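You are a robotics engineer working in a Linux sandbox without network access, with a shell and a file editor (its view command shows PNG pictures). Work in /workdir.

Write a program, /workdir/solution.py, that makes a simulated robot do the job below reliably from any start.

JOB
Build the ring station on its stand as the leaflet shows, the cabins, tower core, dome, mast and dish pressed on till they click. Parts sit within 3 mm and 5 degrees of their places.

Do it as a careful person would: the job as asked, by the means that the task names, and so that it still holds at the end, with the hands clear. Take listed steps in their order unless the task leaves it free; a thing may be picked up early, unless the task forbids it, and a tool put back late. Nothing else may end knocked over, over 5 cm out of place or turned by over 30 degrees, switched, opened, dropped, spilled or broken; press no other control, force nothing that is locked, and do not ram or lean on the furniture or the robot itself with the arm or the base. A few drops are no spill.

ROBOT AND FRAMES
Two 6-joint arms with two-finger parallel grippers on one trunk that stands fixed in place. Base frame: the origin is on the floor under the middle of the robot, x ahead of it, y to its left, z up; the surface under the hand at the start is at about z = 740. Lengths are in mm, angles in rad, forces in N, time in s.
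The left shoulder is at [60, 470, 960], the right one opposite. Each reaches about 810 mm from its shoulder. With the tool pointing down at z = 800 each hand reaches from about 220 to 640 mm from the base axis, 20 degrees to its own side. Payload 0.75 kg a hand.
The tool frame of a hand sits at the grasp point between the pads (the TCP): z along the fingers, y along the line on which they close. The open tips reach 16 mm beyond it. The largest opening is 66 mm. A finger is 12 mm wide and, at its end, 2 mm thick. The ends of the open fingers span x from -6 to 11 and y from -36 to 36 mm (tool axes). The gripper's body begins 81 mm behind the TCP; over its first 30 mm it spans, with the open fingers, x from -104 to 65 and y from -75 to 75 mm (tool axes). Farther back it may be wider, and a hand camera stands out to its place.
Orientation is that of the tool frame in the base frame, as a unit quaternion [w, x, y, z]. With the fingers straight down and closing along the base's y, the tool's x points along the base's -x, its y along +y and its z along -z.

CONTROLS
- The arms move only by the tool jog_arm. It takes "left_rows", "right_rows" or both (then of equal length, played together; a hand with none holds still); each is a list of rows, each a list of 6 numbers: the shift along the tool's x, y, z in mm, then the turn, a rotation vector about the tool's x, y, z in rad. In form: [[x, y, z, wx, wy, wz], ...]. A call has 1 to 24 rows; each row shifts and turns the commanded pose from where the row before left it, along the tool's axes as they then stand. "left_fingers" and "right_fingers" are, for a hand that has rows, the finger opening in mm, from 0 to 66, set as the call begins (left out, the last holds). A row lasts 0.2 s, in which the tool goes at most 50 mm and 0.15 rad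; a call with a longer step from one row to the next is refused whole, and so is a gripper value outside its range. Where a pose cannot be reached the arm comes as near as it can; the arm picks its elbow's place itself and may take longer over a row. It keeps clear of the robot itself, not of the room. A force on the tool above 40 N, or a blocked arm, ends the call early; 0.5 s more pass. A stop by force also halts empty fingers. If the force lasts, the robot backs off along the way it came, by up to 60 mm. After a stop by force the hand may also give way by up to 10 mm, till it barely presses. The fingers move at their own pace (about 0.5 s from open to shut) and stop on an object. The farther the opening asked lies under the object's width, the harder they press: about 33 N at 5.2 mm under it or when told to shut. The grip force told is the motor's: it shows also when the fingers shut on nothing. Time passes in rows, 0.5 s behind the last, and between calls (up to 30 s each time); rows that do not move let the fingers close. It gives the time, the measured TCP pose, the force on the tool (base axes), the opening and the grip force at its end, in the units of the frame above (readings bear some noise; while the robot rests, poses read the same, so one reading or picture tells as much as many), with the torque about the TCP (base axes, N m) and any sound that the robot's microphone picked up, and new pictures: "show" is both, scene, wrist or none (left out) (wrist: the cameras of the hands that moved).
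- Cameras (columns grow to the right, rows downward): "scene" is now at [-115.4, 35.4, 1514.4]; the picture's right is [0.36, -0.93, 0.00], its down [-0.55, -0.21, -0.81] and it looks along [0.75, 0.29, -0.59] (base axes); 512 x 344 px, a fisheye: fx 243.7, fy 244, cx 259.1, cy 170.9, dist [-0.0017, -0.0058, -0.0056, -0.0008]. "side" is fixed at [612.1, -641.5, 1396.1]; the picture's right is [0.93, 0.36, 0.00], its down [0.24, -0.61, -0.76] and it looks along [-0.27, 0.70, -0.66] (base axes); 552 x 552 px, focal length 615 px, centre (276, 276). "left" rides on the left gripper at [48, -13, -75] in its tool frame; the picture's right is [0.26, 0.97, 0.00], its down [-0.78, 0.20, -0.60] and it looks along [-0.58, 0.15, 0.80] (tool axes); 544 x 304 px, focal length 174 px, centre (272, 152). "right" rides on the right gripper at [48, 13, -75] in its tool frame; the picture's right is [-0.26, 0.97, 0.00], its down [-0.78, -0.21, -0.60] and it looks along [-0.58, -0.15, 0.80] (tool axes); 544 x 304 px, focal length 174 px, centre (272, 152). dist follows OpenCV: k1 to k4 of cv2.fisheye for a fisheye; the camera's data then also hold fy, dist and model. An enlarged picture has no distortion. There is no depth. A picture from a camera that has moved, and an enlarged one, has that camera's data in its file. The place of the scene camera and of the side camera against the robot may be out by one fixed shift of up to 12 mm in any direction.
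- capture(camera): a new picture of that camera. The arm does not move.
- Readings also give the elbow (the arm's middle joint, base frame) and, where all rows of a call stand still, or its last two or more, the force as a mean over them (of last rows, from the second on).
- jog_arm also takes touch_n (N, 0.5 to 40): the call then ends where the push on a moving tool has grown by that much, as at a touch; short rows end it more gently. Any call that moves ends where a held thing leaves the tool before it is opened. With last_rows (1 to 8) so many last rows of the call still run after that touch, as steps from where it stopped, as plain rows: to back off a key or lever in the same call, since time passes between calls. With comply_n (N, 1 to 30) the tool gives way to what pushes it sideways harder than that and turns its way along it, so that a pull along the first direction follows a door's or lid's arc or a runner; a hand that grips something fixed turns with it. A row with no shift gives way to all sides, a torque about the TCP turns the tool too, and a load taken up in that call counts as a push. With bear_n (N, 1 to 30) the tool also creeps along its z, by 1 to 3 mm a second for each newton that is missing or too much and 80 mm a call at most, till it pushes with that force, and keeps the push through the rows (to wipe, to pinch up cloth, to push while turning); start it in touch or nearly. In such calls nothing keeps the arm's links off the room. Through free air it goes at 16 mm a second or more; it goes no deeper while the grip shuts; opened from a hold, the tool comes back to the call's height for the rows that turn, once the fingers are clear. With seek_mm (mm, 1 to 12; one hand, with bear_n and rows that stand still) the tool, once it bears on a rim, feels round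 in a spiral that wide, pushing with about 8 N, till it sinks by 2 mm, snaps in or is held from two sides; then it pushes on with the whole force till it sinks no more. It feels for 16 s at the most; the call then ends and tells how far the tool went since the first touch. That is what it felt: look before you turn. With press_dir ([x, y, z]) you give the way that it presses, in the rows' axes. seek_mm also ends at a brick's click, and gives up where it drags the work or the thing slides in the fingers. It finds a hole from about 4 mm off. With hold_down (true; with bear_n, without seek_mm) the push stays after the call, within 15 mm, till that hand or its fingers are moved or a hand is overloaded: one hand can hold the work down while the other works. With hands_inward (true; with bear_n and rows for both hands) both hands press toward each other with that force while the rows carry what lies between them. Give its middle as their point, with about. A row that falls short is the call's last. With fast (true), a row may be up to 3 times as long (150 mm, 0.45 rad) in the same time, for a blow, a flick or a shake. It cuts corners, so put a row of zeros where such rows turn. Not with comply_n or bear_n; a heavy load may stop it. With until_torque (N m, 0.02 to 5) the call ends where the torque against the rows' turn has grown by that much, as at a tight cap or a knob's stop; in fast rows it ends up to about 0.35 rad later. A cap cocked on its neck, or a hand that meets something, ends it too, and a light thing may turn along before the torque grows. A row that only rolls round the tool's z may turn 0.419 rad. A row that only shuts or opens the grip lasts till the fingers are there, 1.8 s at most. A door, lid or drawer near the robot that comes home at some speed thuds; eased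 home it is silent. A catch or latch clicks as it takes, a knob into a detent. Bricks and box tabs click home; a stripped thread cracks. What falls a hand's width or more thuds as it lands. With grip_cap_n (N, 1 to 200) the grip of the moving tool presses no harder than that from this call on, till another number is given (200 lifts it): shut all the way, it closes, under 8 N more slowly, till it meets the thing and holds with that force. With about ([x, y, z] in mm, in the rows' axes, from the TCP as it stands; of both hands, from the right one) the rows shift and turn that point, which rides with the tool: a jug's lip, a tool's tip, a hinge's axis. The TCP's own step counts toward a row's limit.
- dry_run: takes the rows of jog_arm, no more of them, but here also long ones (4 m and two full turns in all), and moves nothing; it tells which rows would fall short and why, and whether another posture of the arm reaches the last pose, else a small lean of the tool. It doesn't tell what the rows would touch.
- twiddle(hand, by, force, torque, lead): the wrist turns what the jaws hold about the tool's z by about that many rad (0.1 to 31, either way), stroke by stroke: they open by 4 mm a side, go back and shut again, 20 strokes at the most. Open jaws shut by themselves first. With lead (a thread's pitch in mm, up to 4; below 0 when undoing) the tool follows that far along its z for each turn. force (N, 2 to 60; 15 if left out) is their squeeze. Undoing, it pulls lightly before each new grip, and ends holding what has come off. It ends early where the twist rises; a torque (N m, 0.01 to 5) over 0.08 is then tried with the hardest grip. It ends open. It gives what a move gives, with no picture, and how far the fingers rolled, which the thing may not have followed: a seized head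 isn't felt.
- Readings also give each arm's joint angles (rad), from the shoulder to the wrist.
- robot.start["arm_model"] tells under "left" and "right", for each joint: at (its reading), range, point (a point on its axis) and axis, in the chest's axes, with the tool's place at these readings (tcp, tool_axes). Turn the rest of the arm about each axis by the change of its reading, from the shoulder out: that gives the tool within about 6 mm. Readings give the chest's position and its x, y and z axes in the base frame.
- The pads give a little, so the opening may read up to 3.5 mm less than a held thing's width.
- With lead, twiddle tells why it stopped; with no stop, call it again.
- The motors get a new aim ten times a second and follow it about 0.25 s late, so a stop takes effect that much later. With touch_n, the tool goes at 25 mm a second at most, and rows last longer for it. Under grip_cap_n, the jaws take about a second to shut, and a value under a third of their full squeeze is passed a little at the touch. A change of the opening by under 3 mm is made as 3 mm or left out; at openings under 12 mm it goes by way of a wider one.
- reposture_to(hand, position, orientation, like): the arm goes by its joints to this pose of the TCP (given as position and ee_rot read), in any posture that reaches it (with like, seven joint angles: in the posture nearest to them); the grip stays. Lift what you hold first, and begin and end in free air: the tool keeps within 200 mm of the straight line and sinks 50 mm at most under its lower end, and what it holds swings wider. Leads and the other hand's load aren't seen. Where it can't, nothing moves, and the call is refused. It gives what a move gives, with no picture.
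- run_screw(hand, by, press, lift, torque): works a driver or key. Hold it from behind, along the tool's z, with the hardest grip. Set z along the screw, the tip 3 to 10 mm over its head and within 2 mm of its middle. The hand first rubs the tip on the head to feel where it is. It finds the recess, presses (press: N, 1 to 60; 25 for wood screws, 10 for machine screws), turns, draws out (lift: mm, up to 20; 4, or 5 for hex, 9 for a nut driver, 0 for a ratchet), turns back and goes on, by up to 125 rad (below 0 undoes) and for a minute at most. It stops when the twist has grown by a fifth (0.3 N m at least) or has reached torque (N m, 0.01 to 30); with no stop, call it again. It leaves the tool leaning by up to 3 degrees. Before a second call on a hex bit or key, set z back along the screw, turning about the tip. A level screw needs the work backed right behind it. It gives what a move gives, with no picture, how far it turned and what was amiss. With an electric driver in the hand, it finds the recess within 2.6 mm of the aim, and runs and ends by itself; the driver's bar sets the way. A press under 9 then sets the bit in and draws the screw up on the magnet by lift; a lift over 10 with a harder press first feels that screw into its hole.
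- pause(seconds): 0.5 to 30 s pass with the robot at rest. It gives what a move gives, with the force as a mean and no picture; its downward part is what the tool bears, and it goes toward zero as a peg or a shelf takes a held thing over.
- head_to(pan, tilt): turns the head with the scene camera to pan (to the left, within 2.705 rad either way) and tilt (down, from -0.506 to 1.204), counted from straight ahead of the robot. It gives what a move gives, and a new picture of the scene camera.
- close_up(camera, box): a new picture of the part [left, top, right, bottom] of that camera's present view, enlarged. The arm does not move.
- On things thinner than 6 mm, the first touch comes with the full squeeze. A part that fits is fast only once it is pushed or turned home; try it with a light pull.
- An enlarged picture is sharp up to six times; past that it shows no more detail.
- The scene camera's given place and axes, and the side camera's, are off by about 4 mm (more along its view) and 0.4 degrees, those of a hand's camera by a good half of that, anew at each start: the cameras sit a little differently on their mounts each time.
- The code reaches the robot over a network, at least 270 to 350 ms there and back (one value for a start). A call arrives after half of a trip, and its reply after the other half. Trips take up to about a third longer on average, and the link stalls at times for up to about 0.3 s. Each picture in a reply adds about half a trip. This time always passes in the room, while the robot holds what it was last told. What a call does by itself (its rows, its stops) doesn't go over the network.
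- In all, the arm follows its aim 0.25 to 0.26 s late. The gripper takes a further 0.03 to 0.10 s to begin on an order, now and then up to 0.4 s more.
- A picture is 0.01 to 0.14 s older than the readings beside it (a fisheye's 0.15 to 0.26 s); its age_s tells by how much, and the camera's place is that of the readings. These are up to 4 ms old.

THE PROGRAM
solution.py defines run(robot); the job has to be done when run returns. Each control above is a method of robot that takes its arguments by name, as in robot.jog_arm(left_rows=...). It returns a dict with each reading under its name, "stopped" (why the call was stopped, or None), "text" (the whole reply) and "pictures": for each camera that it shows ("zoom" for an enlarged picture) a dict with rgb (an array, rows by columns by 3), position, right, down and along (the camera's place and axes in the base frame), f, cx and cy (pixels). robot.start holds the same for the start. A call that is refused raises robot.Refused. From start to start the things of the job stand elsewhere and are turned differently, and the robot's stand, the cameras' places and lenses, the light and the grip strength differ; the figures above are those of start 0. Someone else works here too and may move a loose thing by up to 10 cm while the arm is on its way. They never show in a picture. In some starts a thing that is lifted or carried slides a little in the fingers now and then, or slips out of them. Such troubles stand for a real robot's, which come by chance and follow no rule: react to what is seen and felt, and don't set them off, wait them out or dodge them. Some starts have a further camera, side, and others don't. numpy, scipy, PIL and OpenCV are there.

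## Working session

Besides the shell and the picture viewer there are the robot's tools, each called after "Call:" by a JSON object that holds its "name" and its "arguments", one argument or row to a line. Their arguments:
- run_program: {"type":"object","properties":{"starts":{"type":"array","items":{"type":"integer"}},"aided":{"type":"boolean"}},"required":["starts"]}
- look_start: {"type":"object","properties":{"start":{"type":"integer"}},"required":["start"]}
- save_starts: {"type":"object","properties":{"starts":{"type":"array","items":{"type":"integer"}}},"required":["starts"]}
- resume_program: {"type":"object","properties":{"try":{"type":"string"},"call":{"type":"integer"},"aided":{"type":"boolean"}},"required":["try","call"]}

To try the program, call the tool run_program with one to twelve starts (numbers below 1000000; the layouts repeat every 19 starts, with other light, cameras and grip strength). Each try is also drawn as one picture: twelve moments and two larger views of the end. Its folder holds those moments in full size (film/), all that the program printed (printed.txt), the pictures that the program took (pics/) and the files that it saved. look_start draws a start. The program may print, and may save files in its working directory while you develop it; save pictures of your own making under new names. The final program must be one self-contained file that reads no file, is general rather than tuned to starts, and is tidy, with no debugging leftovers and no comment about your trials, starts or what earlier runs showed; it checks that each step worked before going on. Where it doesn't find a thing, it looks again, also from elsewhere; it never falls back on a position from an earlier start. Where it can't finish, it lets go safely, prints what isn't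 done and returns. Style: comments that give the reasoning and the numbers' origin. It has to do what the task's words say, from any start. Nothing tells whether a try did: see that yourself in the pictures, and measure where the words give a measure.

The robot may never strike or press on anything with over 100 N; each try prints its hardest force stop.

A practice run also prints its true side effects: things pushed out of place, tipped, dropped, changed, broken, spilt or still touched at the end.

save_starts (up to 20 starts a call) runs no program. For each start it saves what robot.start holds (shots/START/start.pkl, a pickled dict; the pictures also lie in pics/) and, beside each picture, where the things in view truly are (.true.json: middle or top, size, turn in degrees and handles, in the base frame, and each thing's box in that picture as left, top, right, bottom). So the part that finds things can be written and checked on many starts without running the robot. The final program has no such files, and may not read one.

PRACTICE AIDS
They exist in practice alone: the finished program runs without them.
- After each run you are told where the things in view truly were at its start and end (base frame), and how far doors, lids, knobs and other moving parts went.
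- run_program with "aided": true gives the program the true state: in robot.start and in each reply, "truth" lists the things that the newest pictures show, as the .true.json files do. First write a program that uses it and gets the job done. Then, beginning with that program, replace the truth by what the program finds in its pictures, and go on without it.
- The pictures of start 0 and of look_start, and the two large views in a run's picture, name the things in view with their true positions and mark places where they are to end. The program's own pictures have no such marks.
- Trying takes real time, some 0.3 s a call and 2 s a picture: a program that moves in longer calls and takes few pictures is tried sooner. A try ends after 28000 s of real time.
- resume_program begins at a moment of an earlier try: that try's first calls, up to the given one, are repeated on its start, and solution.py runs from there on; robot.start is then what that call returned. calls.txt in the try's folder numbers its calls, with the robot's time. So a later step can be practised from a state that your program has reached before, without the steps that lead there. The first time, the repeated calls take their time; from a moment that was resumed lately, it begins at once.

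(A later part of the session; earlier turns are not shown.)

```bash
cd /workdir; cat src/a_geo.py src/b_models.py
```

```text
from functools import lru_cache

import numpy as np
import cv2
from scipy.optimize import least_squares
from scipy.spatial.transform import Rotation

cv2.setNumThreads(1)

# ---------------------------------------------------------------------------------------------
# Poses (4 x 4 matrices, mm and rad)
# ---------------------------------------------------------------------------------------------

inv = np.linalg.inv
norm = np.linalg.norm
rad = np.radians
PI = np.pi
EYE = np.eye(3)
UP = np.array([0., 0., 1.])


def turn(v):
    return cv2.Rodrigues(np.array(v, float))[0]


def turn_of(R):
    return Rotation.from_matrix(R[:3, :3]).as_rotvec()


def pose(R=EYE, p=(0, 0, 0)):
    T = np.eye(4)
    T[:3, :3], T[:3, 3] = R, p
    return T


def shift(x, y, z):
    return pose(EYE, (x, y, z))


def about_x(a):
    return pose(turn([a, 0, 0]))


def about_y(a):
    return pose(turn([0, a, 0]))


def about_z(a):
    return pose(turn([0, 0, a]))


def carry(T, P):
    return np.asarray(P, float) @ T[:3, :3].T + T[:3, 3]


def unit(v):
    return v / np.maximum(norm(v, axis=-1, keepdims=True), 1e-12)


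def nudge(T, d):
    """T after the shift d[:3] and the turn d[3:] in its own frame."""
    return T @ pose(turn(d[3:]), d[:3])


def apart(A, B):
    """The shift and turn, in A's frame, that lead from A to B."""
    D = inv(A) @ B
    return np.r_[D[:3, 3], turn_of(D)]


def differ(A, B, mm, degrees):
    d = apart(A, B)
    return norm(d[:3]) > mm or norm(d[3:]) > rad(degrees)


def angle(a, b):
    return np.arctan2(norm(np.cross(a, b)), np.dot(a, b))


def doubt(T, mm, degrees, axes=EYE):
    """The covariance of a nudge of T, from standard deviations along and about the given axes."""
    R = np.kron(np.eye(2), T[:3, :3].T @ axes)
    return R @ np.diag(np.r_[np.ones(3) * mm, np.ones(3) * rad(degrees)] ** 2) @ R.T


def doubt_from(T, source, mm, degrees):
    """The covariance of a nudge of T that comes from shifts of the pose source and turns about it."""
    X = inv(T) @ source
    A = np.kron(np.eye(2), X[:3, :3])
    A[:3, 3:] = np.cross(X[:3, 3], X[:3, :3].T).T
    return A @ doubt(pose(), mm, degrees) @ A.T


# ---------------------------------------------------------------------------------------------
# Solids
# ---------------------------------------------------------------------------------------------

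class Shape:
    """A solid as its edges and its triangles.

    An edge is two points and the normals of the two faces that meet there. A sharp edge shows
    whenever one of these faces does, a smooth one only where it is part of the outline.
    paint numbers each edge's colour in TINTS; 0 stands for any colour."""

    def __init__(self, ends=(), normals=(), sharp=(), tris=(), paint=0):
        self.ends = np.array(ends, float).reshape(-1, 2, 3)
        self.normals = np.array(normals, float).reshape(-1, 2, 3)
        self.sharp = np.array(sharp, bool)
        self.tris = np.array(tris, float).reshape(-1, 3, 3)
        self.paint = np.zeros(len(self.ends), int) + paint

    def __add__(self, o):
        return Shape(np.r_[self.ends, o.ends], np.r_[self.normals, o.normals], np.r_[self.sharp, o.sharp],
                     np.r_[self.tris, o.tris], np.r_[self.paint, o.paint])

    def at(self, T):
        return Shape(carry(T, self.ends), self.normals @ T[:3, :3].T, self.sharp, carry(T, self.tris), self.paint)

    def painted(self, paint):
        return Shape(self.ends, self.normals, self.sharp, self.tris, paint)

    def without(self, drop):
        """Less the edges whose middle points drop() picks: seams inside a flush joint."""
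        keep = ~drop(self.ends.mean(1))
        return Shape(self.ends[keep], self.normals[keep], self.sharp[keep], self.tris, self.paint[keep])

    def skin(self, step):
        """Points all over the surface, about step apart."""
        out = []
        for a, b, c in self.tris:
            n = int(max(norm(b - a), norm(c - a), norm(c - b)) / step * 1.5) + 1
            i, j = np.nonzero(np.add.outer(np.arange(n + 1), np.arange(n + 1)) <= n)
            out.append(a + np.outer(i / n, b - a) + np.outer(j / n, c - a))
        P = np.concatenate(out)
        return P[np.unique(np.round(P / step), axis=0, return_index=True)[1]]


def join(shapes):
    return sum(shapes, Shape())


def loft(rings, sharp_rings, cap=None):
    """The skin over closed polygons of equal count, anticlockwise and listed upward."""
    V = np.array(rings, float)
    W = np.roll(V, -1, 1)
    N = unit(np.cross(W[1:] - V[:-1], V[1:] - W[:-1]))
    n = V.shape[1]
    ends, normals, sharp = [], [], []
    around = [np.tile(-UP, (n, 1)), *N, np.tile(UP, (n, 1))]
    for i in range(len(V)):
        ends += zip(V[i], W[i])
        normals += zip(around[i], around[i + 1])
        sharp += [i in sharp_rings] * n
    for i in range(len(N)):
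        if np.abs(N[i][:, 2]).min() < .999:
            before = np.roll(N[i], 1, 0)
            ends += zip(V[i], V[i + 1])
            normals += zip(before, N[i])
            sharp += list((before * N[i]).sum(1) < .8)
    sides = np.r_[np.stack([V[:-1], W[:-1], W[1:]], 2), np.stack([V[:-1], W[1:], V[1:]], 2)]
    cap = np.array(cap or [(0, k, k + 1) for k in range(1, n - 1)])
    return Shape(ends, normals, sharp, np.r_[sides.reshape(-1, 3, 3), V[0][cap[:, ::-1]], V[-1][cap]])


def circle(r, z, n=40):
    a = np.arange(n) * 2 * PI / n
    r = r * 2 / (1 + np.cos(PI / n))        # the polygon straddles the true circle
    return np.c_[r * np.cos(a), r * np.sin(a), np.full(n, z)]


def rectangle(x0, x1, y0, y1, z):
    return [(x0, y0, z), (x1, y0, z), (x1, y1, z), (x0, y1, z)]


def lathe(profile, n=40, smooth=()):
    """A turned part from its (radius, height) outline; the rings in smooth are no creases."""
    return loft([circle(r, z, n) for r, z in profile], set(range(len(profile))) - set(smooth))


def prism(outline, z0, z1, cap=None):
    return loft([[(x, y, z) for x, y in outline] for z in (z0, z1)], {0, 1}, cap)


def block(x0, x1, y0, y1, z0, z1):
    return loft([rectangle(x0, x1, y0, y1, z) for z in (z0, z1)], {0, 1})


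def mark(outline, normal=UP):
    """A closed line on a face: a window, a printed cell, the mouth of a hole."""
    P = np.array(outline, float)
    return Shape(list(zip(P, np.roll(P, -1, 0))), [(normal, normal)] * len(P), [True] * len(P))


def wall_mark(x0, x1, z0, z1, y):
    return mark([(x0, y, z0), (x1, y, z0), (x1, y, z1), (x0, y, z1)], (0, np.sign(y), 0))
from a_geo import *

# A colour as log(red / blue) and log(green / sqrt(red blue)), which shade leaves alone, and how far
# each may stray with the light and the camera's cast.
GREY, WHITE, ORANGE, BLUE, RED, YELLOW, NAVY, SLATE = range(1, 9)
TINTS = {GREY: (-.1, 0, .27, .12), WHITE: (0, 0, .25, .12), ORANGE: (1.55, .1, .7, .22), BLUE: (-1.35, 0, .6, .25),
         RED: (1.2, -.5, .8, .3), YELLOW: (1.5, .52, .75, .22), NAVY: (-.6, -.17, .6, .14), SLATE: (-.42, .04, .25, .12)}
#DEV
import sys; sys.path.insert(0, '/workdir/src')
def m_stand(p):
    zt=p['zt'];z0=zt-p['th'];a=p['aw'];hub=p['hub'];x0,x1,w=p['x0'],p['x1'],p['pw']
    xa=np.sqrt(hub**2-a*a)
    arm=prism([(xa,-a),(x0,-a),(x0,a),(xa,a)],z0,zt)
    arm=arm.without(lambda m:(m[:,0]>x0-.01)|((m[:,0]<xa+.01)&(np.abs(m[:,1])<a-.01)))
    pad=prism([(x0,-w),(x1,-w),(x1,w),(x0,w),(x0,a),(x0,-a)],zt-p['pth'],zt)
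    pad=pad.without(lambda m:(m[:,0]<x0+.01)&(np.abs(m[:,1])<a-.01))
    peg=lathe([(p['pr'],zt),(p['pr'],p['pz']),(p['pr']-p['pc'],p['ptop'])],16)
    arm=arm+pad+join(peg.at(shift(p['px'],s*p['py'],0)) for s in(1,-1))
    s0,s1,sw,sz=p['s0'],p['s1'],p['sw'],p['sz']
    slot=block(s0,s1,-sw,sw,zt,sz)+mark(rectangle(p['m0'],p['m1'],-p['mw'],p['mw'],sz))
    H=lathe([(hub,z0),(hub,zt)],64).without(lambda m:np.abs(m[:,:2]).min(1)<a)
    return (join(arm.at(about_z(k*PI/2)) for k in range(4))+slot+slot.at(about_z(PI))+H
        +lathe([(p['cr'],zt),(p['cr'],p['ctop']-p['cc']),(p['cr']-p['cc'],p['ctop'])],24)
        +lathe([(p['dr'],0),(p['dr'],p['dh'])],64)).painted(GREY)
def m_segment(p):
    ri,ro,A,h=p['ri'],p['ro'],p['A']/80,p['h'];n=20
    a=np.linspace(-A,A,n+1)
    out=[(ro*np.cos(t),ro*np.sin(t)) for t in a]+[(ri*np.cos(t),ri*np.sin(t)) for t in a[::-1]]
    cap=[t for k in range(n) for t in((k,k+1,2*n-k),(k,2*n-k,2*n+1-k))]
    S=prism(out,0,h,cap)
    for s in(1,-1): S=S+mark(circle(p['hr'],h,20)+[p['hx'],s*p['hy'],0])+mark(circle(p['hr'],0,20)+[p['hx'],s*p['hy'],0],-UP)
    for k in(-1.5,-.5,.5,1.5):
        S=S+mark(rectangle(p['w0'],p['w1'],-p['ww'],p['ww'],h)).at(about_z(k*p['wp']/80))
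    return S.at(shift(-80,0,0)).painted(WHITE)
def m_cabin(p):
    S=block(-p['l'],p['l'],-p['w'],p['w'],0,p['h'])
    for k in(-1,0,1):
        for s in(1,-1): S=S+wall_mark(k*p['wp']-p['ww'],k*p['wp']+p['ww'],p['w0'],p['w1'],s*(p['w']+.1))
    stud=lathe([(p['sr'],p['h']),(p['sr'],p['top'])],12)
    return (S+join(stud.at(shift(i*p['sx'],j*p['sy'],0)) for i in(-1.5,-.5,.5,1.5) for j in(-.5,.5))).painted(ORANGE)
def m_core(p):
    r,g,c=p['r'],p['g'],p['c']
    pr=[(r,0)]
    for z in(p['g1'],p['g2']): pr+=[(r,z-p['gw']),(g,z-p['gw']+c),(g,z+p['gw']-c),(r,z+p['gw'])]
    pr+=[(r,p['h']),(p['pr'],p['h']),(p['pr'],p['top']-p['pc']),(p['pr']-p['pc'],p['top'])]
    return (lathe(pr,32)+mark(circle(p['hr'],0),-UP)).painted(GREY)
def m_deck(p):
    r,h=p['r'],p['h']
    return (lathe([(r-p['c'],0),(r,p['c']),(r,p['z1']),(p['r2'],h)],48,smooth=[1,3])+mark(circle(p['hr'],h))+mark(circle(p['hr'],0),-UP)).painted(BLUE)
def m_dome(p):
    a=np.linspace(0,p['amax']/10,9)
    pr=[(p['r'],0)]+[(p['r']*np.cos(t),p['z1']+p['b']*np.sin(t)) for t in a]
    return (lathe(pr,36,smooth=range(1,10))+mark(circle(p['hr'],p['h'],20))+mark(circle(p['br'],0),-UP)).painted(WHITE)
def m_mast(p):
    c=p['c']
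    return lathe([(p['br']-c,0),(p['br'],c),(p['br'],p['z1']),(p['fr'],p['z1']),(p['fr'],p['z2']),(p['r'],p['z3']),(p['r'],p['z4']),(p['r2'],p['z5']),(p['tr'],p['z5']),(p['tr'],p['top']-c),(p['tr']-c,p['top'])],24,smooth=[6]).painted(RED)
def m_dish(p):
    return lathe([(p['hr'],0),(p['hr'],p['z1']),(p['r'],p['z2']),(p['r'],p['top']),(p['ri'],p['top']),(2,p['zb']),(p['pr'],p['zb']),(p['pr'],p['pt'])],36,smooth=[5,6]).painted(YELLOW)
def m_panel(p):
    w,t=p['w'],p['t']
    S=block(-w,w,-t,t,p['z0'],p['top'])
    for s in(1,-1):
        for i in(-.5,.5):
            for j in(-1.5,-.5,.5,1.5):
                x=i*p['cx'];z=p['cz']+j*p['cp'];S=S+wall_mark(x-p['cw'],x+p['cw'],z-p['ch'],z+p['ch'],s*(t+.1))
    return S.painted(NAVY)+block(-p['tw'],p['tw'],-p['tt'],p['tt'],0,p['z0']).painted(GREY)
def m_tray(p):
    x,y,w,h,f=p['x'],p['y'],p['w'],p['h'],5
    S=block(-x,x,-y,y,0,h);S=Shape(S.ends,S.normals,S.sharp,block(-x,x,-y,y,0,f).tris)
    return S+Shape(tris=join([block(-x,w-x,-y,y,0,h),block(x-w,x,-y,y,0,h),block(-x,x,-y,w-y,0,h),block(-x,x,y-w,y,0,h)]).tris)
def m_ring_tray(p): return m_tray(p).painted(SLATE)
def m_tower_tray(p):
    S=m_tray(p)
    for k in 'abc': S=S+lathe([(p[k+'r'],5),(p[k+'r'],p[k+'h'])],16).at(shift(p[k+'x'],p[k+'y'],0))
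    S=S+block(-p['mw'],p['mw'],-p['mw'],p['mw'],5,p['mh']).at(shift(p['mx'],p['my'],0))
    for s in(1,-1): S=S+block(-p['pt'],p['pt'],-p['pw'],p['pw'],5,p['ph']).at(shift(p['px'],s*p['py'],0))
    return S.painted(SLATE)
def m_leaflet(p):
    w,b=p['w'],p['b'];N=(-1,0,0)
    S=block(0,4,-w,w,0,p['h'])
    def box(y0,y1,z0,z1): return mark([(-.1,y0,z0),(-.1,y1,z0),(-.1,y1,z1),(-.1,y0,z1)],N)
    S=S+box(b-w,p['y1'],b,p['z1'])+box(p['y2'],w-b,b,p['z1'])
    return S.at(about_y(p['lean']/100))
PAR=dict(
 ring_tray=dict(x=140,y=119.5,w=3,h=9),
 tower_tray=dict(x=130,y=99.5,w=3,h=9,ax=26,ay=50.5,ar=4.7,ah=14.5,bx=-69,by=56,br=4.7,bh=13.5,cx=-69,cy=-57,cr=2.3,ch=11,mx=-84,my=0,mw=8,mh=17,px=97,py=45,pt=7.5,pw=15.6,ph=17.5),
 leaflet=dict(w=212,h=310,b=8.3,y1=-52.5,y2=100.3,z1=96,lean=52.4),
 stand=dict(zt=48,th=7.55,pth=7.5,aw=8,hub=22,x0=68.15,x1=90.3,pw=22.75,pr=2.45,ptop=67,pz=65.8,pc=1.2,px=80,py=12,s0=34.1,s1=61.85,sw=5.85,sz=60,m0=37.3,m1=58.7,mw=2.6,cr=4.93,ctop=62,cc=1.2,dr=60,dh=9),
 segment=dict(ri=72.2,ro=89.1,A=60.6,h=9.5,hr=2.7,hx=65.2,hy=48.08,w0=77.4,w1=84.2,ww=5.4,wp=16.7),
 cabin=dict(l=20.75,w=9.85,h=17.55,wp=12,ww=3,w0=8.3,w1=13.2,sr=2.4,top=19.2,sx=8,sy=8),
 core=dict(r=14,g=13,c=1,g1=10.5,g2=33.5,gw=2.5,h=44,pr=4.93,top=63,pc=1.2,hr=6.2),
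 deck=dict(r=25,h=10,z1=8,r2=22,hr=6.2,c=1),
 dome=dict(r=17,z1=10,b=14,amax=13.8,h=23.5,hr=3.2,br=6.2),
 mast=dict(br=2.4,c=.9,z1=9,fr=7,z2=11,r=4.8,z3=13,z4=31,r2=3.8,z5=35,tr=2.4,top=42),
 dish=dict(hr=7,z1=7,r=18,z2=14,top=18,ri=16.7,zb=11,pr=1.3,pt=17),
 panel=dict(w=16,t=2,z0=20,top=76,tw=10.7,tt=1.5,cx=14.35,cz=48.15,cp=13.66,cw=6.6,ch=6.1))
MK=dict(ring_tray=m_ring_tray,tower_tray=m_tower_tray,leaflet=m_leaflet,stand=m_stand,segment=m_segment,cabin=m_cabin,core=m_core,deck=m_deck,dome=m_dome,mast=m_mast,dish=m_dish,panel=m_panel)
SHAPES={k:MK[k](PAR[k]) for k in MK}
#END
# The head camera resolves about a millimetre, so studs and grooves only blur its matches.
SKETCHES = dict(SHAPES,
                cabin=SHAPES['cabin'].without(lambda m: (m[:, 2] > 17) & (np.abs(m[:, :2]) < (18, 8)).all(1)),
                core=(lathe([(14, 0), (14, 44), (4.9, 44), (4.9, 63)], 32) + mark(circle(6.2, 0), -UP)).painted(GREY),
                mast=lathe([(2.4, 0), (2.4, 9), (7, 9), (4.8, 13), (4.8, 34), (2.4, 35), (2.4, 42)], 16, range(7)).painted(RED))


def fingers(opening):
    """The two fingers in the tool's frame; only their tapering ends have edges to be fitted."""
    out = Shape()
    for side in (1, -1):
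        def section(x0, x1, y0, y1, z):
            return rectangle(x0, x1, *sorted((side * (y0 + opening / 2), side * (y1 + opening / 2))), z)
        knee = section(-19.5, 19.3, 4.9, 24.2, -37)
        end = loft([knee, section(-1.1, 8.4, 0, 2.4, 15.6)], ()).without(lambda m: m[:, 2] < -36)
        end.sharp[:] = False
        root = loft([section(-19, 19, 8, 28, -81), section(-19, 25, 8, 29, -58), section(-17, 22.5, 8, 29, -48), knee], ())
        out = out + end + Shape(tris=root.tris)
    return out
```

```bash
cd /workdir; cat src/c_vis.py
```

```text
from b_models import *

# ---------------------------------------------------------------------------------------------
# Fitting a known solid to pictures by its edges
# ---------------------------------------------------------------------------------------------


class View:
    """An undistorted picture, its lens, and where its camera stood."""

    def __init__(self, data):
        self.rgb = data['rgb']
        self.h, self.w = self.rgb.shape[:2]
        self.f, self.c = float(data['f']), np.array([data['cx'], data['cy']], float) - .5
        R = Rotation.from_matrix(np.c_[data['right'], data['down'], data['along']]).as_matrix()
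        self.camera = pose(R, data['position'])
        self.cover = np.zeros((0, 3, 3))       # triangles (camera frame) that may hide what is fitted
        self.kept = {}

    def variant(self, camera=None, cover=()):
        """The same picture, with its camera given in another frame or with more things in the way."""
        v = object.__new__(View)
        v.__dict__.update(self.__dict__)
        v.camera = self.camera if camera is None else camera
        v.cover = np.concatenate([self.cover] + [carry(inv(v.camera) @ T, shape.tris) for shape, T in cover])
        return v

    def with_picture(self, rgb, f, c):
        v = self.variant()
        v.rgb, (v.h, v.w), v.f, v.c, v.kept = rgb, rgb.shape[:2], f, c, {}
        return v

    def shrunk(self, k):
        return self.with_picture(cv2.resize(self.rgb, None, fx=k, fy=k, interpolation=cv2.INTER_AREA), self.f * k, (self.c + .5) * k - .5)

    def around(self, point, radius):
        """The piece of the picture that shows everything within radius mm of a point."""
        r = radius * self.f / norm(point - self.camera[:3, 3]) + 12
        u = self.project(point)
        lo = np.clip(u - r, 0, (self.w - 24, self.h - 24)).astype(int)
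        hi = np.maximum(u + r, lo + 24).astype(int)
        return self.with_picture(self.rgb[lo[1]:hi[1], lo[0]:hi[0]], self.f, self.c - lo)

    def pixel(self, C):
        return C[..., :2] / np.maximum(C[..., 2:], 1.) * self.f + self.c

    def project(self, P):
        return self.pixel(carry(inv(self.camera), P))

    def on_level(self, uv, z):
        """The points at height z that these pixels show."""
        uv = np.asarray(uv, float)
        ray = np.concatenate([(uv - self.c) / self.f, np.ones_like(uv[..., :1])], -1) @ self.camera[:3, :3].T
        return self.camera[:3, 3] + ray * (z - self.camera[2, 3]) / ray[..., 2:]

    def mask(self, tris):
        """The pixels that these triangles (camera frame) cover."""
        mask = np.zeros((self.h, self.w), np.uint8)
        for corners in self.pixel(tris[tris[:, :, 2].min(1) > 1]):
            cv2.fillConvexPoly(mask, np.round(corners * 8).astype(np.int32), 1, shift=3)
        return mask

    def silhouette(self, shape, T):
        return self.mask(carry(inv(self.camera) @ T, shape.tris))

    def shows(self, points):
        """The share of these points that is in the picture and not covered."""
        C = carry(inv(self.camera), points)
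        u = self.pixel(C)
        inside = (u > 0).all(1) & (u < (self.w, self.h)).all(1) & (C[:, 2] > 5)
        return (~hidden(C[inside], self.cover)).sum() / len(C)

    def once(self, key, make):
        if key not in self.kept:
            self.kept[key] = make()

    def slopes(self, blur):
        def make():
            I = cv2.GaussianBlur(self.rgb.astype(np.float32), (0, 0), blur)
            level = cv2.blur(I, (int(20 * blur),) * 2) + 40      # contrast counts alike in light and shade
            return [cv2.Sobel(I, cv2.CV_32F, a, 1 - a, scale=1 / 8) / level for a in (1, 0)]
        return self.once(('slopes', blur), make)

    def chroma(self):
        def make():
            L = np.log(cv2.GaussianBlur(self.rgb.astype(np.float32), (0, 0), 1) + 8)
            return L[..., 0] - L[..., 2], L[..., 1] - (L[..., 0] + L[..., 2]) / 2
        return self.once('chroma', make)

    def likeness(self, paint):
        """For each pixel, from 0 to 1, how well it has that colour."""
        def make():
            (a, b), (a0, b0, da, db) = self.chroma(), TINTS[paint]
            return 1 / (1 + (((a - a0) / da) ** 2 + ((b - b0) / db) ** 2) ** 2)
        return self.once(('likeness', paint), make)

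    def edge_map(self, paint, way):
        """At a quarter of the size: how much there is an edge with that colour behind it.

        way counts the edge's outward normal in sixteenths of a turn; from 16 on, either side will do."""
        def plain():
            gx, gy = self.slopes(1.5)
            g = norm(gx * c + gy * s, axis=2) - 1.5 * norm(gy * c - gx * s, axis=2)
            return np.maximum(g, 0) / (np.maximum(g, 0) + .02)

        def make():
            g = self.once(('plain', way % 8), plain)
            if paint:
                like = self.likeness(paint)
                g = g * (.25 + .75 * np.max([np.roll(like, (round(d * s), round(d * c)), (0, 1))
                                             for d in ((3,) if way < 16 else (3, -3))], 0))
            g = cv2.dilate(g.astype(np.float32), np.ones((6, 6)))
            return cv2.resize(g, (self.w // 4, self.h // 4), interpolation=cv2.INTER_AREA)
        c, s = np.float32([np.cos(way * PI / 8), np.sin(way * PI / 8)])
        return self.once(('map', paint, way), make)


def hidden(P, tris):
    """Which of the points (camera frame) lie behind one of the triangles."""
    out = np.zeros(len(P), bool)
    N = np.cross(tris[:, 1] - tris[:, 0], tris[:, 2] - tris[:, 0])
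    D = (N * tris[:, 0]).sum(1)
    keep = (D < -1e-9) & (tris[:, :, 2].min(1) > 1)
    tris, N, D = tris[keep], N[keep], D[keep]
    uv = (P[:, :2] / P[:, 2:]).astype(np.float32)
    tv = (tris[:, :, :2] / tris[:, :, 2:]).astype(np.float32)
    lo, hi = tv.min(1), tv.max(1)
    i, j = np.nonzero((uv[:, :1] >= lo[:, 0]) & (uv[:, :1] <= hi[:, 0]) &
                      (uv[:, 1:] >= lo[:, 1]) & (uv[:, 1:] <= hi[:, 1]))
    a = tv[j] - uv[i, None]
    b = np.roll(a, -1, 1)
    inside = (a[..., 0] * b[..., 1] - a[..., 1] * b[..., 0] <= 0).all(1)
    i, j = i[inside], j[inside]
    out[i[((N[j] * P[i]).sum(1) - D[j]) / norm(N[j], axis=1) < -.1]] = True
    return out


class Contour:
    """Points along the edges that a view should show of a shape at T."""

    def __init__(self, shape, T, view, most=500):
        self.view, self.T = view, inv(view.camera) @ T
        R = self.T[:3, :3]
        E = carry(self.T, shape.ends)
        front = (shape.normals @ R.T * E.mean(1)[:, None]).sum(2) < 0
        outline = front[:, 0] != front[:, 1]
        uv = view.pixel(E)
        use = np.nonzero((outline | shape.sharp & front.any(1)) & (E[:, :, 2].min(1) > 5) &
                         (uv.max(1) > 0).all(1) & (uv.min(1) < (view.w, view.h)).all(1))[0]
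        run = np.r_[0, np.cumsum(np.minimum(norm(uv[use, 1] - uv[use, 0], axis=1), 2000))]
        s = np.arange(1, run[-1], max(2.5, run[-1] / most))
        k = np.searchsorted(run, s, 'right') - 1
        e, t = use[k], (s - run[k]) / (run[k + 1] - run[k])
        D = shape.ends[e, 1] - shape.ends[e, 0]
        P = shape.ends[e, 0] + t[:, None] * D
        C = carry(self.T, P)
        u = view.pixel(C)
        ok = (u > 3).all(1) & (u < (view.w - 4, view.h - 4)).all(1)
        ok[ok] = ~hidden(C[ok], np.r_[carry(self.T, shape.tris), view.cover])
        self.share = ok.mean() if len(ok) else 0.
        e, D, self.P, self.C, self.u = e[ok], D[ok], P[ok], C[ok], u[ok]
        self.edge, self.part = e, t[ok]
        self.outline, self.paint = outline[e], shape.paint[e]
        d = unit(view.pixel(self.C + .01 * unit(D) @ R.T) - self.u)
        n = np.c_[-d[:, 1], d[:, 0]]
        outward = view.pixel(self.C + .01 * shape.normals[e].sum(1) @ R.T) - self.u
        self.n = n * np.where((outward * n).sum(1, keepdims=True) < 0, -1, 1)

    def pull(self):
        """How the points move along their normals (pixels) with a nudge of the shape."""
        z = self.C[:, 2:]
        g = np.c_[self.n, -(self.n * self.C[:, :2]).sum(1, keepdims=True) / z] * self.view.f / z @ self.T[:3, :3]
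        return np.c_[g, np.cross(self.P, g)]

    def steps(self, reach, blur):
        """The colour steps that lie on the normals: the offsets searched, and each step's place and strength."""
        step = blur / 2
        t = np.arange(-np.ceil(reach / step) - 1, np.ceil(reach / step) + 2) * step
        line = self.u[:, None] + t[:, None] * self.n[:, None]
        along = np.c_[self.n[:, 1], -self.n[:, 0]][:, None]
        X, Y = (sum(sample(g, line + s * blur * along) for s in (-1.5, 0, 1.5)) / 3 for g in self.view.slopes(blur))
        nx, ny = self.n.T[:, :, None, None]
        g, skew = norm(X * nx + Y * ny, axis=2), norm(X * ny - Y * nx, axis=2)
        a, b, c = g[:, :-2], g[:, 1:-1], g[:, 2:]
        peak = (b > a) & (b >= c)
        place = t[1:-1] + step * .5 * (a - c) / np.minimum(a - 2 * b + c, -1e-9) * peak
        strength = np.maximum(b - 2 * skew[:, 1:-1], 0) * blur * peak
        strength = strength / (strength + .02) * (strength > .005)
        # Glare can take a part's colour away, so the wrong colour inside only weakens an outline.
        for paint in set(self.paint) - {0}:
            i = (self.paint == paint) & self.outline
            if i.any():
                inside = line[i, 1:-1] - (1 + 1.5 * blur) * self.n[i, None]
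                strength[i] *= .4 + .6 * sample(self.view.likeness(paint), inside)
        return t[1:-1], place, strength


def sample(image, uv):
    return cv2.remap(image, uv.astype(np.float32), None, cv2.INTER_LINEAR)


def sweep(shape, T, view, reach):
    """Slides the shape's picture by up to reach pixels; gives the best match's score and pose."""
    c = Contour(shape, T, view, 300)
    if len(c.u) < 10:
        return 0., T
    r = int(reach / 4) + 1
    ways = np.round(np.arctan2(c.n[:, 1], c.n[:, 0]) / (PI / 8)).astype(int) % 16
    ways = np.where(c.outline, ways, 16 + ways % 8)
    maps = {key: np.pad(view.edge_map(*key), r + 1) for key in set(zip(c.paint, ways))}
    S = np.zeros((2 * r + 1, 2 * r + 1), np.float32)
    for (x, y), paint, way in zip((c.u // 4).astype(int) + 1, c.paint, ways):
        S += maps[paint, way][y:y + 2 * r + 1, x:x + 2 * r + 1]
    y, x = np.unravel_index(S.argmax(), S.shape)
    middle = c.C.mean(0)
    move = np.array([x - r, y - r, 0]) * 4 / view.f * middle[2]
    return S.max() / (len(c.u) + 10), shift(*view.camera[:3, :3] @ move) @ T


class Fit:
    """The pose of a shape that best explains some views, beginning at start and drawn toward prior.

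    T is the pose and cov its covariance; match is the share of the expected edges that were found,
    and rim that share for the outline alone."""

    # Search length (pixels), blur, number of starts, and the widths within which edges count.
    ROUNDS = [(20, 2., 24, (7, 5, 3.5, 2.5)), (12, 1.4, 24, (3.5, 2.5, 1.7)), (7, 1., 16, (2, 1.4, 1)), (4, 1., 1, (1, .8))]

    def __init__(self, shape, views, prior, cov, start=None, first=0):
        self.T, self.cov = prior if start is None else start, cov
        self.match = self.rim = self.count = self.score = 0
        dice = np.random.default_rng(0)
        for reach, blur, starts, widths in self.ROUNDS[first:]:
            seen = [c for c in (Contour(shape, self.T, v) for v in views) if len(c.u) >= 8]
            if not seen:
                self.match = self.rim = 0
                return
            J = np.concatenate([c.pull() for c in seen])
            found = [c.steps(reach, blur) for c in seen]
            t, place, strength = found[0][0], *(np.concatenate([f[k] for f in found]) for k in (1, 2))
            # Neighbouring points err alike, so a view counts as 40 points, each good to
            # 0.3 pixel in the picture and 0.12 mm in the model.
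            worth = np.concatenate([np.full(len(c.u), min(1, 40 / len(c.u))) for c in seen])
            noise = .3 ** 2 + np.concatenate([.12 * c.view.f / c.C[:, 2] for c in seen]) ** 2
            JJ = (J[:, :, None] * J[:, None]).reshape(-1, 36)
            W, home, rows = inv(cov), apart(self.T, prior), np.arange(len(J))
            X = dice.multivariate_normal(np.zeros(6), inv(W + JJ.mean(0).reshape(6, 6) * 40 / reach ** 2), starts)
            X[0] = 0
            for w in widths:
                bell = np.exp(-.5 * (np.subtract.outer(t, t) / w) ** 2)
                L = strength ** 2 @ bell
                target = (strength ** 2 * place) @ bell / (L + 1e-12)
                for _ in range(5):
                    k = np.clip(np.round((X @ J.T - t[0]) / (t[1] - t[0])).astype(int), 0, len(t) - 1)
                    like = L[rows, k]
                    weight = like / (like + .05) * worth / (noise + w * w / 9)
                    H = (weight @ JJ).reshape(-1, 6, 6) + W
                    X = np.linalg.solve(H, ((weight * target[rows, k]) @ J + W @ home)[..., None])[..., 0]
            score = 4 * np.log1p(like / .05) @ worth - .5 * np.einsum('ki,ij,kj->k', X - home, W, X - home)
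            best = score.argmax()
            self.T, self.cov, self.score = nudge(self.T, X[best]), inv(H[best]), score[best]
            near = np.abs(place - (J @ X[best])[:, None]) < .7 + np.sqrt(noise)[:, None]
            hit, outline = np.minimum((strength * near).max(1) * 2.5, 1), np.concatenate([c.outline for c in seen])
            self.match, self.rim, self.count = hit.mean(), hit[outline].sum() / (outline.sum() + 1), len(J)


def locate(shape, view, T, cov, mm, turns=(0,)):
    """The best fit within about mm of T, trying it turned about the vertical by each of turns."""
    middle = carry(T, shape.ends.mean((0, 1)))
    reach = min(mm * view.f / norm(middle - view.camera[:3, 3]), 300)
    tries = [sweep(shape, shift(*middle) @ about_z(a) @ shift(*-middle) @ T, view, reach) for a in turns]
    fits = []
    for _, found in sorted(tries, key=lambda t: -t[0])[:3]:
        # The sweep keeps the distance; sliding along the line of sight restores the height instead.
        there = carry(found @ inv(T), middle)
        found = shift(*np.clip(view.on_level(view.project(there), middle[2]) - there, -mm, mm)) @ found
        fits.append(Fit(shape, [view], found, cov))
    return max(fits, key=lambda f: f.score)


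def mosaic(views, f):
    """One large view, of focal length f, from enlarged pictures that one camera took without moving."""
    corners = np.array([(np.array(p) - v.c) / v.f * f for v in views for p in ((0, 0), (v.w - 1, v.h - 1))])
    c = -corners.min(0)
    size = tuple((corners.max(0) + c).astype(int))
    total, weight = 0, 1e-6
    for v in views:
        k = f / v.f
        A = np.c_[np.eye(2) * k, c - k * v.c]
        # Each picture has its own exposure; a wide blend keeps the seams from looking like edges.
        rim = np.minimum.outer(*(np.minimum(np.arange(n), np.arange(n)[::-1]) for n in (v.h, v.w))).astype(np.float32)
        w = cv2.warpAffine(rim, A, size)[..., None] ** 2
        rgb = cv2.GaussianBlur(v.rgb, (0, 0), .4 / k) if k < .7 else v.rgb
        total, weight = total + w * cv2.warpAffine(rgb, A, size, flags=cv2.INTER_CUBIC), weight + w
    return views[0].with_picture((total / weight).astype(np.uint8), f, c)
```

```bash
cd /workdir; cat src/d_arm.py
```

```text
from c_vis import *

# ---------------------------------------------------------------------------------------------
# The arms
# ---------------------------------------------------------------------------------------------

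# Link lengths and joint ranges as robot.start["arm_model"] gives them. The upper arm is cranked.
UPPER, CRANK, FORE, HAND = np.hypot(300, 60), np.arctan2(60, 300), 300., 199.7
LOW = np.array([-3.05, -1.81, .2, -3.05, .1, -3.05])       # the wrist's pitch stays off its dead point at 0
HIGH = np.array([3.05, 1.22, 3.1, 3.05, 2.19, 3.05])
STRETCH = 594.      # farthest from the shoulder that the wrist is sent; the arm is straight at 606
DOWN = pose(np.diag([-1., 1., -1.]))
TIP = np.array([3.65, 0., 15.6])       # the middle of the fingers' ends in the tool's frame
# The plate that carries both arms ends at this x and z. Balls (tool frame, radius) that cover the hand keep off it.
PLATE = (210., 900.)
HULL = np.array([(0, 45, -96, 48), (0, -45, -96, 48), (-80, 0, -110, 42), (50, 0, -86, 36), (0, 0, -160, 55), (0, 0, -210, 55)], float)
# Each joint's stiffness (N m / rad), from the force that is read when the command lies beyond a hard stop,
# and the scatter (rad) with which it lands when it is sent somewhere.
STIFFNESS = np.array([70., 270., 250., 90., 125., 12.])
LANDING = np.array([.8, 1.2, 1.5, 1.4, 1.7, 2.]) * 1e-3
JOINT_SETS = [[j for j in range(6) if k >> j & 1] for k in range(1, 64)]


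def spin(a, i, j):
    """Rotation matrices for an array of angles, turning axis i toward axis j."""
    R = np.tile(EYE, np.shape(a) + (1, 1))
    R[..., i, i] = R[..., j, j] = np.cos(a)
    R[..., j, i] = np.sin(a)
    R[..., i, j] = -np.sin(a)
    return R


class Trouble(Exception):
    """A step didn't go as planned; the caller looks again and tries anew."""


class Arm:
    """One arm with its hand and camera.

    The motors' readings are off by a fixed angle in each joint, which calibration finds. Poses
    here are true ones; q and aim are the joint angles as read and as last commanded."""

    def __init__(self, robot, name):
        self.robot, self.name = robot, name
        self.side = 1 if name == 'right' else -1
        self.shoulder = np.array([60., -470. * self.side, 960.])
        self.offset, self.reach, self.extra_lag = np.zeros(6), np.zeros(3), np.zeros((2, 6))
        self.clicks = self.pops = 0
        self.note(robot.start)
        self.aim = self.q
        self.lens = View(robot.start['pictures'][name])
        self.eye_read = inv(self.forward(self.q)) @ self.lens.camera
        self.eye = self.eye_read
        self.parked, self.calibrated, self.held = False, False, None

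    def forward(self, q):
        s = self.side
        A = spin(s * q[0], 0, 1)
        F = A @ spin(q[1] + q[2], 2, 0)
        R = F @ spin(s * q[3], 0, 1) @ spin(q[4], 2, 0) @ spin(s * q[5], 0, 1)
        return pose(R, self.shoulder + UPPER * (A @ spin(q[1] + CRANK, 2, 0))[:, 2] + FORE * F[:, 2] + HAND * R[:, 2])

    def inverse(self, T):
        """The joint angles, elbow up, for a pose or an array of poses; stretched out where too far."""
        s = self.side
        w = T[..., :3, 3] - HAND * T[..., :3, 2] - self.shoulder
        d = norm(w, axis=-1)
        yaw = np.arctan2(w[..., 1], w[..., 0])
        bend = np.arccos(np.clip((d * d - UPPER ** 2 - FORE ** 2) / (2 * UPPER * FORE), -1, 1))
        lean = np.arccos(w[..., 2] / d) - np.arctan2(FORE * np.sin(bend), UPPER + FORE * np.cos(bend))
        M = spin(-lean - bend, 2, 0) @ spin(-yaw, 0, 1) @ T[..., :3, :3]
        return np.stack([s * yaw, lean - CRANK, bend + CRANK, s * np.arctan2(M[..., 1, 2], M[..., 0, 2]),
                         np.arccos(np.clip(M[..., 2, 2], -1, 1)), s * np.arctan2(M[..., 2, 1], -M[..., 2, 0])], -1)

    def tool(self, q=None):
        return self.forward((self.q if q is None else q) + self.offset) @ shift(*self.reach)

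    def joints_for(self, T):
        return self.inverse(T @ shift(*-self.reach)) - self.offset

    def plate_gap(self, T, q):
        """The room between the robot's own plate and the hand or the forearm."""
        def gap(x, z, radius):
            return np.hypot(np.maximum(x - PLATE[0], 0), np.maximum(z - PLATE[1], 0)) - radius
        x, z = (T[..., k, :3] @ HULL[:, :3].T + T[..., k, 3:] for k in (0, 2))
        pitch, back = q[..., 1:2] + q[..., 2:3], np.array([70., 140.])
        forearm = gap(x[..., -1:] - back * np.sin(pitch) * np.cos(q[..., :1]), z[..., -1:] - back * np.cos(pitch), 40)
        return np.minimum(gap(x, z, HULL[:, 3]).min(-1), forearm.min(-1))

    def strain(self, T):
        """How awkward poses are for this arm: 0 when easy, infinite when out of reach."""
        q = self.joints_for(T)
        bend = q[..., 2] - CRANK - .015
        d = np.sqrt(UPPER ** 2 + FORE ** 2 + 2 * UPPER * FORE * np.cos(np.maximum(bend, 0)))
        room = (np.minimum(q - LOW, HIGH - q) * (1, 1.8, 1, 1, 1, 1)).min(-1)       # the shoulder needs the least spare
        room = np.minimum(room, self.plate_gap(T, q) / 120)
        cost = (np.maximum(d - 555, 0) / 25) ** 2 + (np.maximum(.35 - room, 0) / .15) ** 2 + .3 * q[..., 3] ** 2
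        return np.where((d < STRETCH) & (room > .08) & (np.abs(q[..., 3]) < 2), cost, np.inf)

    def within_reach(self, T):
        """T, or where that would overstretch the arm, T leaning toward the shoulder and at last drawn there."""
        for _ in range(15):
            w = T[:3, 3] - HAND * T[:3, 2] - self.shoulder
            if norm(w) < STRETCH:
                return T
            T = pose(turn(.02 * np.cross(T[:3, 2], unit(w))) @ T[:3, :3], T[:3, 3])
        w = T[:3, 3] - HAND * T[:3, 2] - self.shoulder
        return shift(*-unit(w) * max(0, norm(w) - STRETCH)) @ T

    def jacobian(self, point):
        """How a point of the tool moves and how the tool turns (base axes) with each joint."""
        T = self.tool()
        return np.array([np.r_[carry(U, point) - carry(T, point), turn_of(U @ inv(T))]
                         for U in (self.tool(self.q + d) for d in np.eye(6) * 1e-4)]).T * 1e4

    def miss(self, T, point):
        """What the point (tool frame) and the tool's orientation lack of T, in base axes."""
        now = self.tool()
        return np.r_[carry(T, point) - carry(now, point), turn_of(T @ inv(now))]

    def note(self, reply):
        """Takes in a reply's readings. The joints are told to 1 mrad; the position sharpens them."""
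        q = np.array(reply[self.name + '_joint angles'])[[0, 1, 3, 4, 5, 6]]
        p = self.forward(q)[:3, 3]
        J = np.array([self.forward(q + d)[:3, 3] - p for d in np.eye(6) * 1e-4]).T * 1e4
        self.q = q + J.T @ np.linalg.solve(J @ J.T + 1e4 * EYE, reply[self.name + '_position'] - p)
        self.opening = reply[self.name + '_opening']
        self.force = np.array(reply[self.name + '_wrist_force'])
        self.reply = reply
        self.listen(reply)

    def listen(self, reply):
        for line in reply['text'].split('\n'):
            if line.startswith('heard'):
                self.clicks += line.count('snap') + line.count('click')
                self.pops += line.count('pop')

    def check(self):
        if self.reply['stopped']:
            self.aim = self.q       # a stop sets the command to the measured pose
            raise Trouble(self.reply['stopped'])

    def jog(self, rows, opening=None):
        args = {self.name + '_rows': [[float(x) for x in row] for row in rows]}
        if opening is not None:
            args[self.name + '_fingers'] = float(np.clip(opening, 0, 66))
        self.note(self.robot.jog_arm(show='none', **args))
        self.check()

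    def command(self, aim):
        """An absolute move. Unlike a jog it leaves no drift in the command, so the fine work is done by it."""
        T = self.forward(aim)
        x, y, z, w = Rotation.from_matrix(T[:3, :3]).as_quat().tolist()
        try:
            self.note(self.robot.reposture_to(hand=self.name, position=T[:3, 3].tolist(), orientation=[w, x, y, z],
                                              like=np.insert(aim, 2, 0).tolist()))
        except self.robot.Refused as refusal:
            raise Trouble(f'a move was refused ({refusal})')
        self.aim = aim
        self.check()

    def grip(self, opening):
        self.jog([[0] * 6] * 2, opening)

    def lag(self, q):
        """Friction and weight leave each joint off its command: by the first row when it last moved
        down its scale, by the second when up. Measured in free air; the shoulder's grows with reach."""
        r = UPPER * np.sin(q[1] + CRANK) + FORE * np.sin(q[1] + q[2])
        return np.array([[2.6, .074 * r, 11, 1.7, 5.5, 2.5], [-2.6, .027 * (r - 285), 1, -1.7, -.5, -3]]) * 1e-3 + self.extra_lag

    def lead(self, q, aim, goal):
        """The command that takes the joints from q, held by aim, to goal.

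        A joint that is to stay is commanded well inside its friction, where the scatter can't move it."""
        most, least = self.lag(goal)
        inside = np.minimum(2 * LANDING, (most - least) / 2)
        stay = np.clip(aim, q - most + inside, q - least - inside)
        return np.where(np.abs(goal - q) > 2e-5, goal - np.where(goal > q, least, most), stay)

    def follow(self, stops, pace=40., opening=None):
        """Runs through the joint angles in stops at pace mm a row, easing in and out."""
        aims, q = [self.aim], self.q
        for stop in stops:
            aims += [self.lead(q, aims[-1], q + (stop - q) * .1)]
            aims += [self.lead(q + (stop - q) * .1, aims[-1], stop)]
            q = stop
        fine = np.concatenate([np.linspace(a, b, 10, endpoint=False) for a, b in zip(aims, aims[1:])] + [aims[-1:]])
        poses = [self.forward(q) for q in fine]
        steps = np.array([apart(A, B) for A, B in zip(poses, poses[1:])])
        run = np.r_[0, np.cumsum(np.maximum(norm(steps[:, :3], axis=1) / pace, norm(steps[:, 3:], axis=1) / .13))]
        n = int(run[-1] + 1)
        shares = np.minimum(np.minimum(np.arange(1, n + 3), np.arange(n + 2, 0, -1)), 2.5) if n > 3 else np.ones(n)
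        at = np.r_[0, np.cumsum(shares)] / shares.sum() * run[-1]
        path = np.array([np.interp(at, run, column) for column in fine.T]).T
        rows = [apart(self.forward(a), self.forward(b)) for a, b in zip(path, path[1:])]
        for first in range(0, len(rows), 24):
            self.jog(rows[first:first + 24], opening)
        self.aim = path[-1]
        if norm(self.tool()[:3, 3] - self.tool(stops[-1])[:3, 3]) > 30:
            self.aim = self.q
            raise Trouble(f'the {self.name} arm fell short')

    def line(self, T, pace=15., opening=None):
        """A straight move."""
        A = self.tool()
        d = apart(A, T)
        n = int(norm(d[:3]) / 15) + 1
        self.follow([self.joints_for(nudge(A, d * (k + 1) / n)) for k in range(n)], pace, opening)

    def rise(self, mm, pace=15.):
        self.line(self.within_reach(shift(0, 0, mm) @ self.tool()), pace)

    def step(self, T, point, within, free=True):
        """One correction toward T by the readings; within scales the six parts of the miss.

        Every joint that moves lands a little off, so it uses the set of joints that promises the least
        remaining error. In free air, where they land also improves the model of their lag."""
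        e, J = self.miss(T, point) / within, self.jacobian(point) / np.array(within)[:, None]
        least, move = e @ e, None
        for chosen in JOINT_SETS:
            dq = np.zeros(6)
            dq[chosen] = np.linalg.solve(J[:, chosen].T @ J[:, chosen] + np.eye(len(chosen)) * 300, J[:, chosen].T @ e)
            left = ((J @ dq - e) ** 2).sum() + ((J * LANDING * (dq != 0)) ** 2).sum() / 2
            if left < least:
                least, move = left, dq
        if move is None:
            return False
        before = self.q
        self.command(self.lead(self.q, self.aim, self.q + move))
        for j in np.nonzero((self.q - before) * np.sign(move) > LANDING / 2)[0] if free else ():
            way = int(move[j] > 0)
            self.extra_lag[way, j] += .25 * np.clip((self.q - self.aim - self.lag(self.q)[way])[j], -.006, .006)
        return True

    def settle(self, T, point, within, tries=4):
        for _ in range(tries):
            if norm(self.miss(T, point) / within) < 1 or not self.step(T, point, within):
                return

    def bear(self, T, point, force):
        """Presses that point of the tool, held up at T, on what is under it with a force (N, base axes).

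        A command that merely lay deeper would also shove sideways, by about 0.7 of the push, since the joints
        give unequally. So each joint is commanded on by just its own torque over its stiffness."""
        q, J = self.joints_for(T), self.jacobian(point)
        lag, sinking = self.lag(q), np.linalg.solve(J, (0, 0, -1, 0, 0, 0))
        trail = lag.mean(0) + np.clip(sinking / 5e-4, -1, 1) * (lag[1] - lag[0]) / 2
        self.command(q - trail + J[:3].T @ force / 1000 / STIFFNESS)

    def zoom(self, points, border=1.25):
        """An enlarged picture that takes in these points."""
        size = np.array([self.lens.w, self.lens.h], float)
        uv = np.clip(self.lens.pixel(carry(inv(self.tool() @ self.eye), points)), 0, size)
        half = size / 2 * np.clip((np.ptp(uv, axis=0) * border / size).max(), 1 / 6, 1)
        middle = np.clip((uv.min(0) + uv.max(0)) / 2, half, size - half)
        reply = self.robot.close_up(camera=self.name, box=np.r_[middle - half, middle + half].tolist())
        self.listen(reply)
        view = View(reply['pictures']['zoom'])
        view.q = self.inverse(view.camera @ inv(self.eye_read))
        view.tool = self.tool(view.q)
        return view.variant(view.tool @ self.eye)

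    def look(self, points, border=1.25):
        view = self.zoom(points, border)
        return view.variant(cover=[(fingers(self.opening), view.tool)])

    def find_eye(self):
        """The camera sits some mm off its nominal place; the open fingertips in its picture tell how."""
        tips = [TIP + (0, y, z) for y in (-42, 42) for z in (0, -20)]
        view = self.zoom(carry(self.tool(), tips)).variant(self.eye_read)
        shape, T = fingers(self.opening), pose()
        for _ in range(3):
            fit = Fit(shape, [view], pose(), doubt(pose(), 3, .02), T)
            T = fit.T
        if fit.match < .6:
            raise Trouble('the fingertips are not clear in the picture')
        self.eye = inv(T) @ self.eye_read
```

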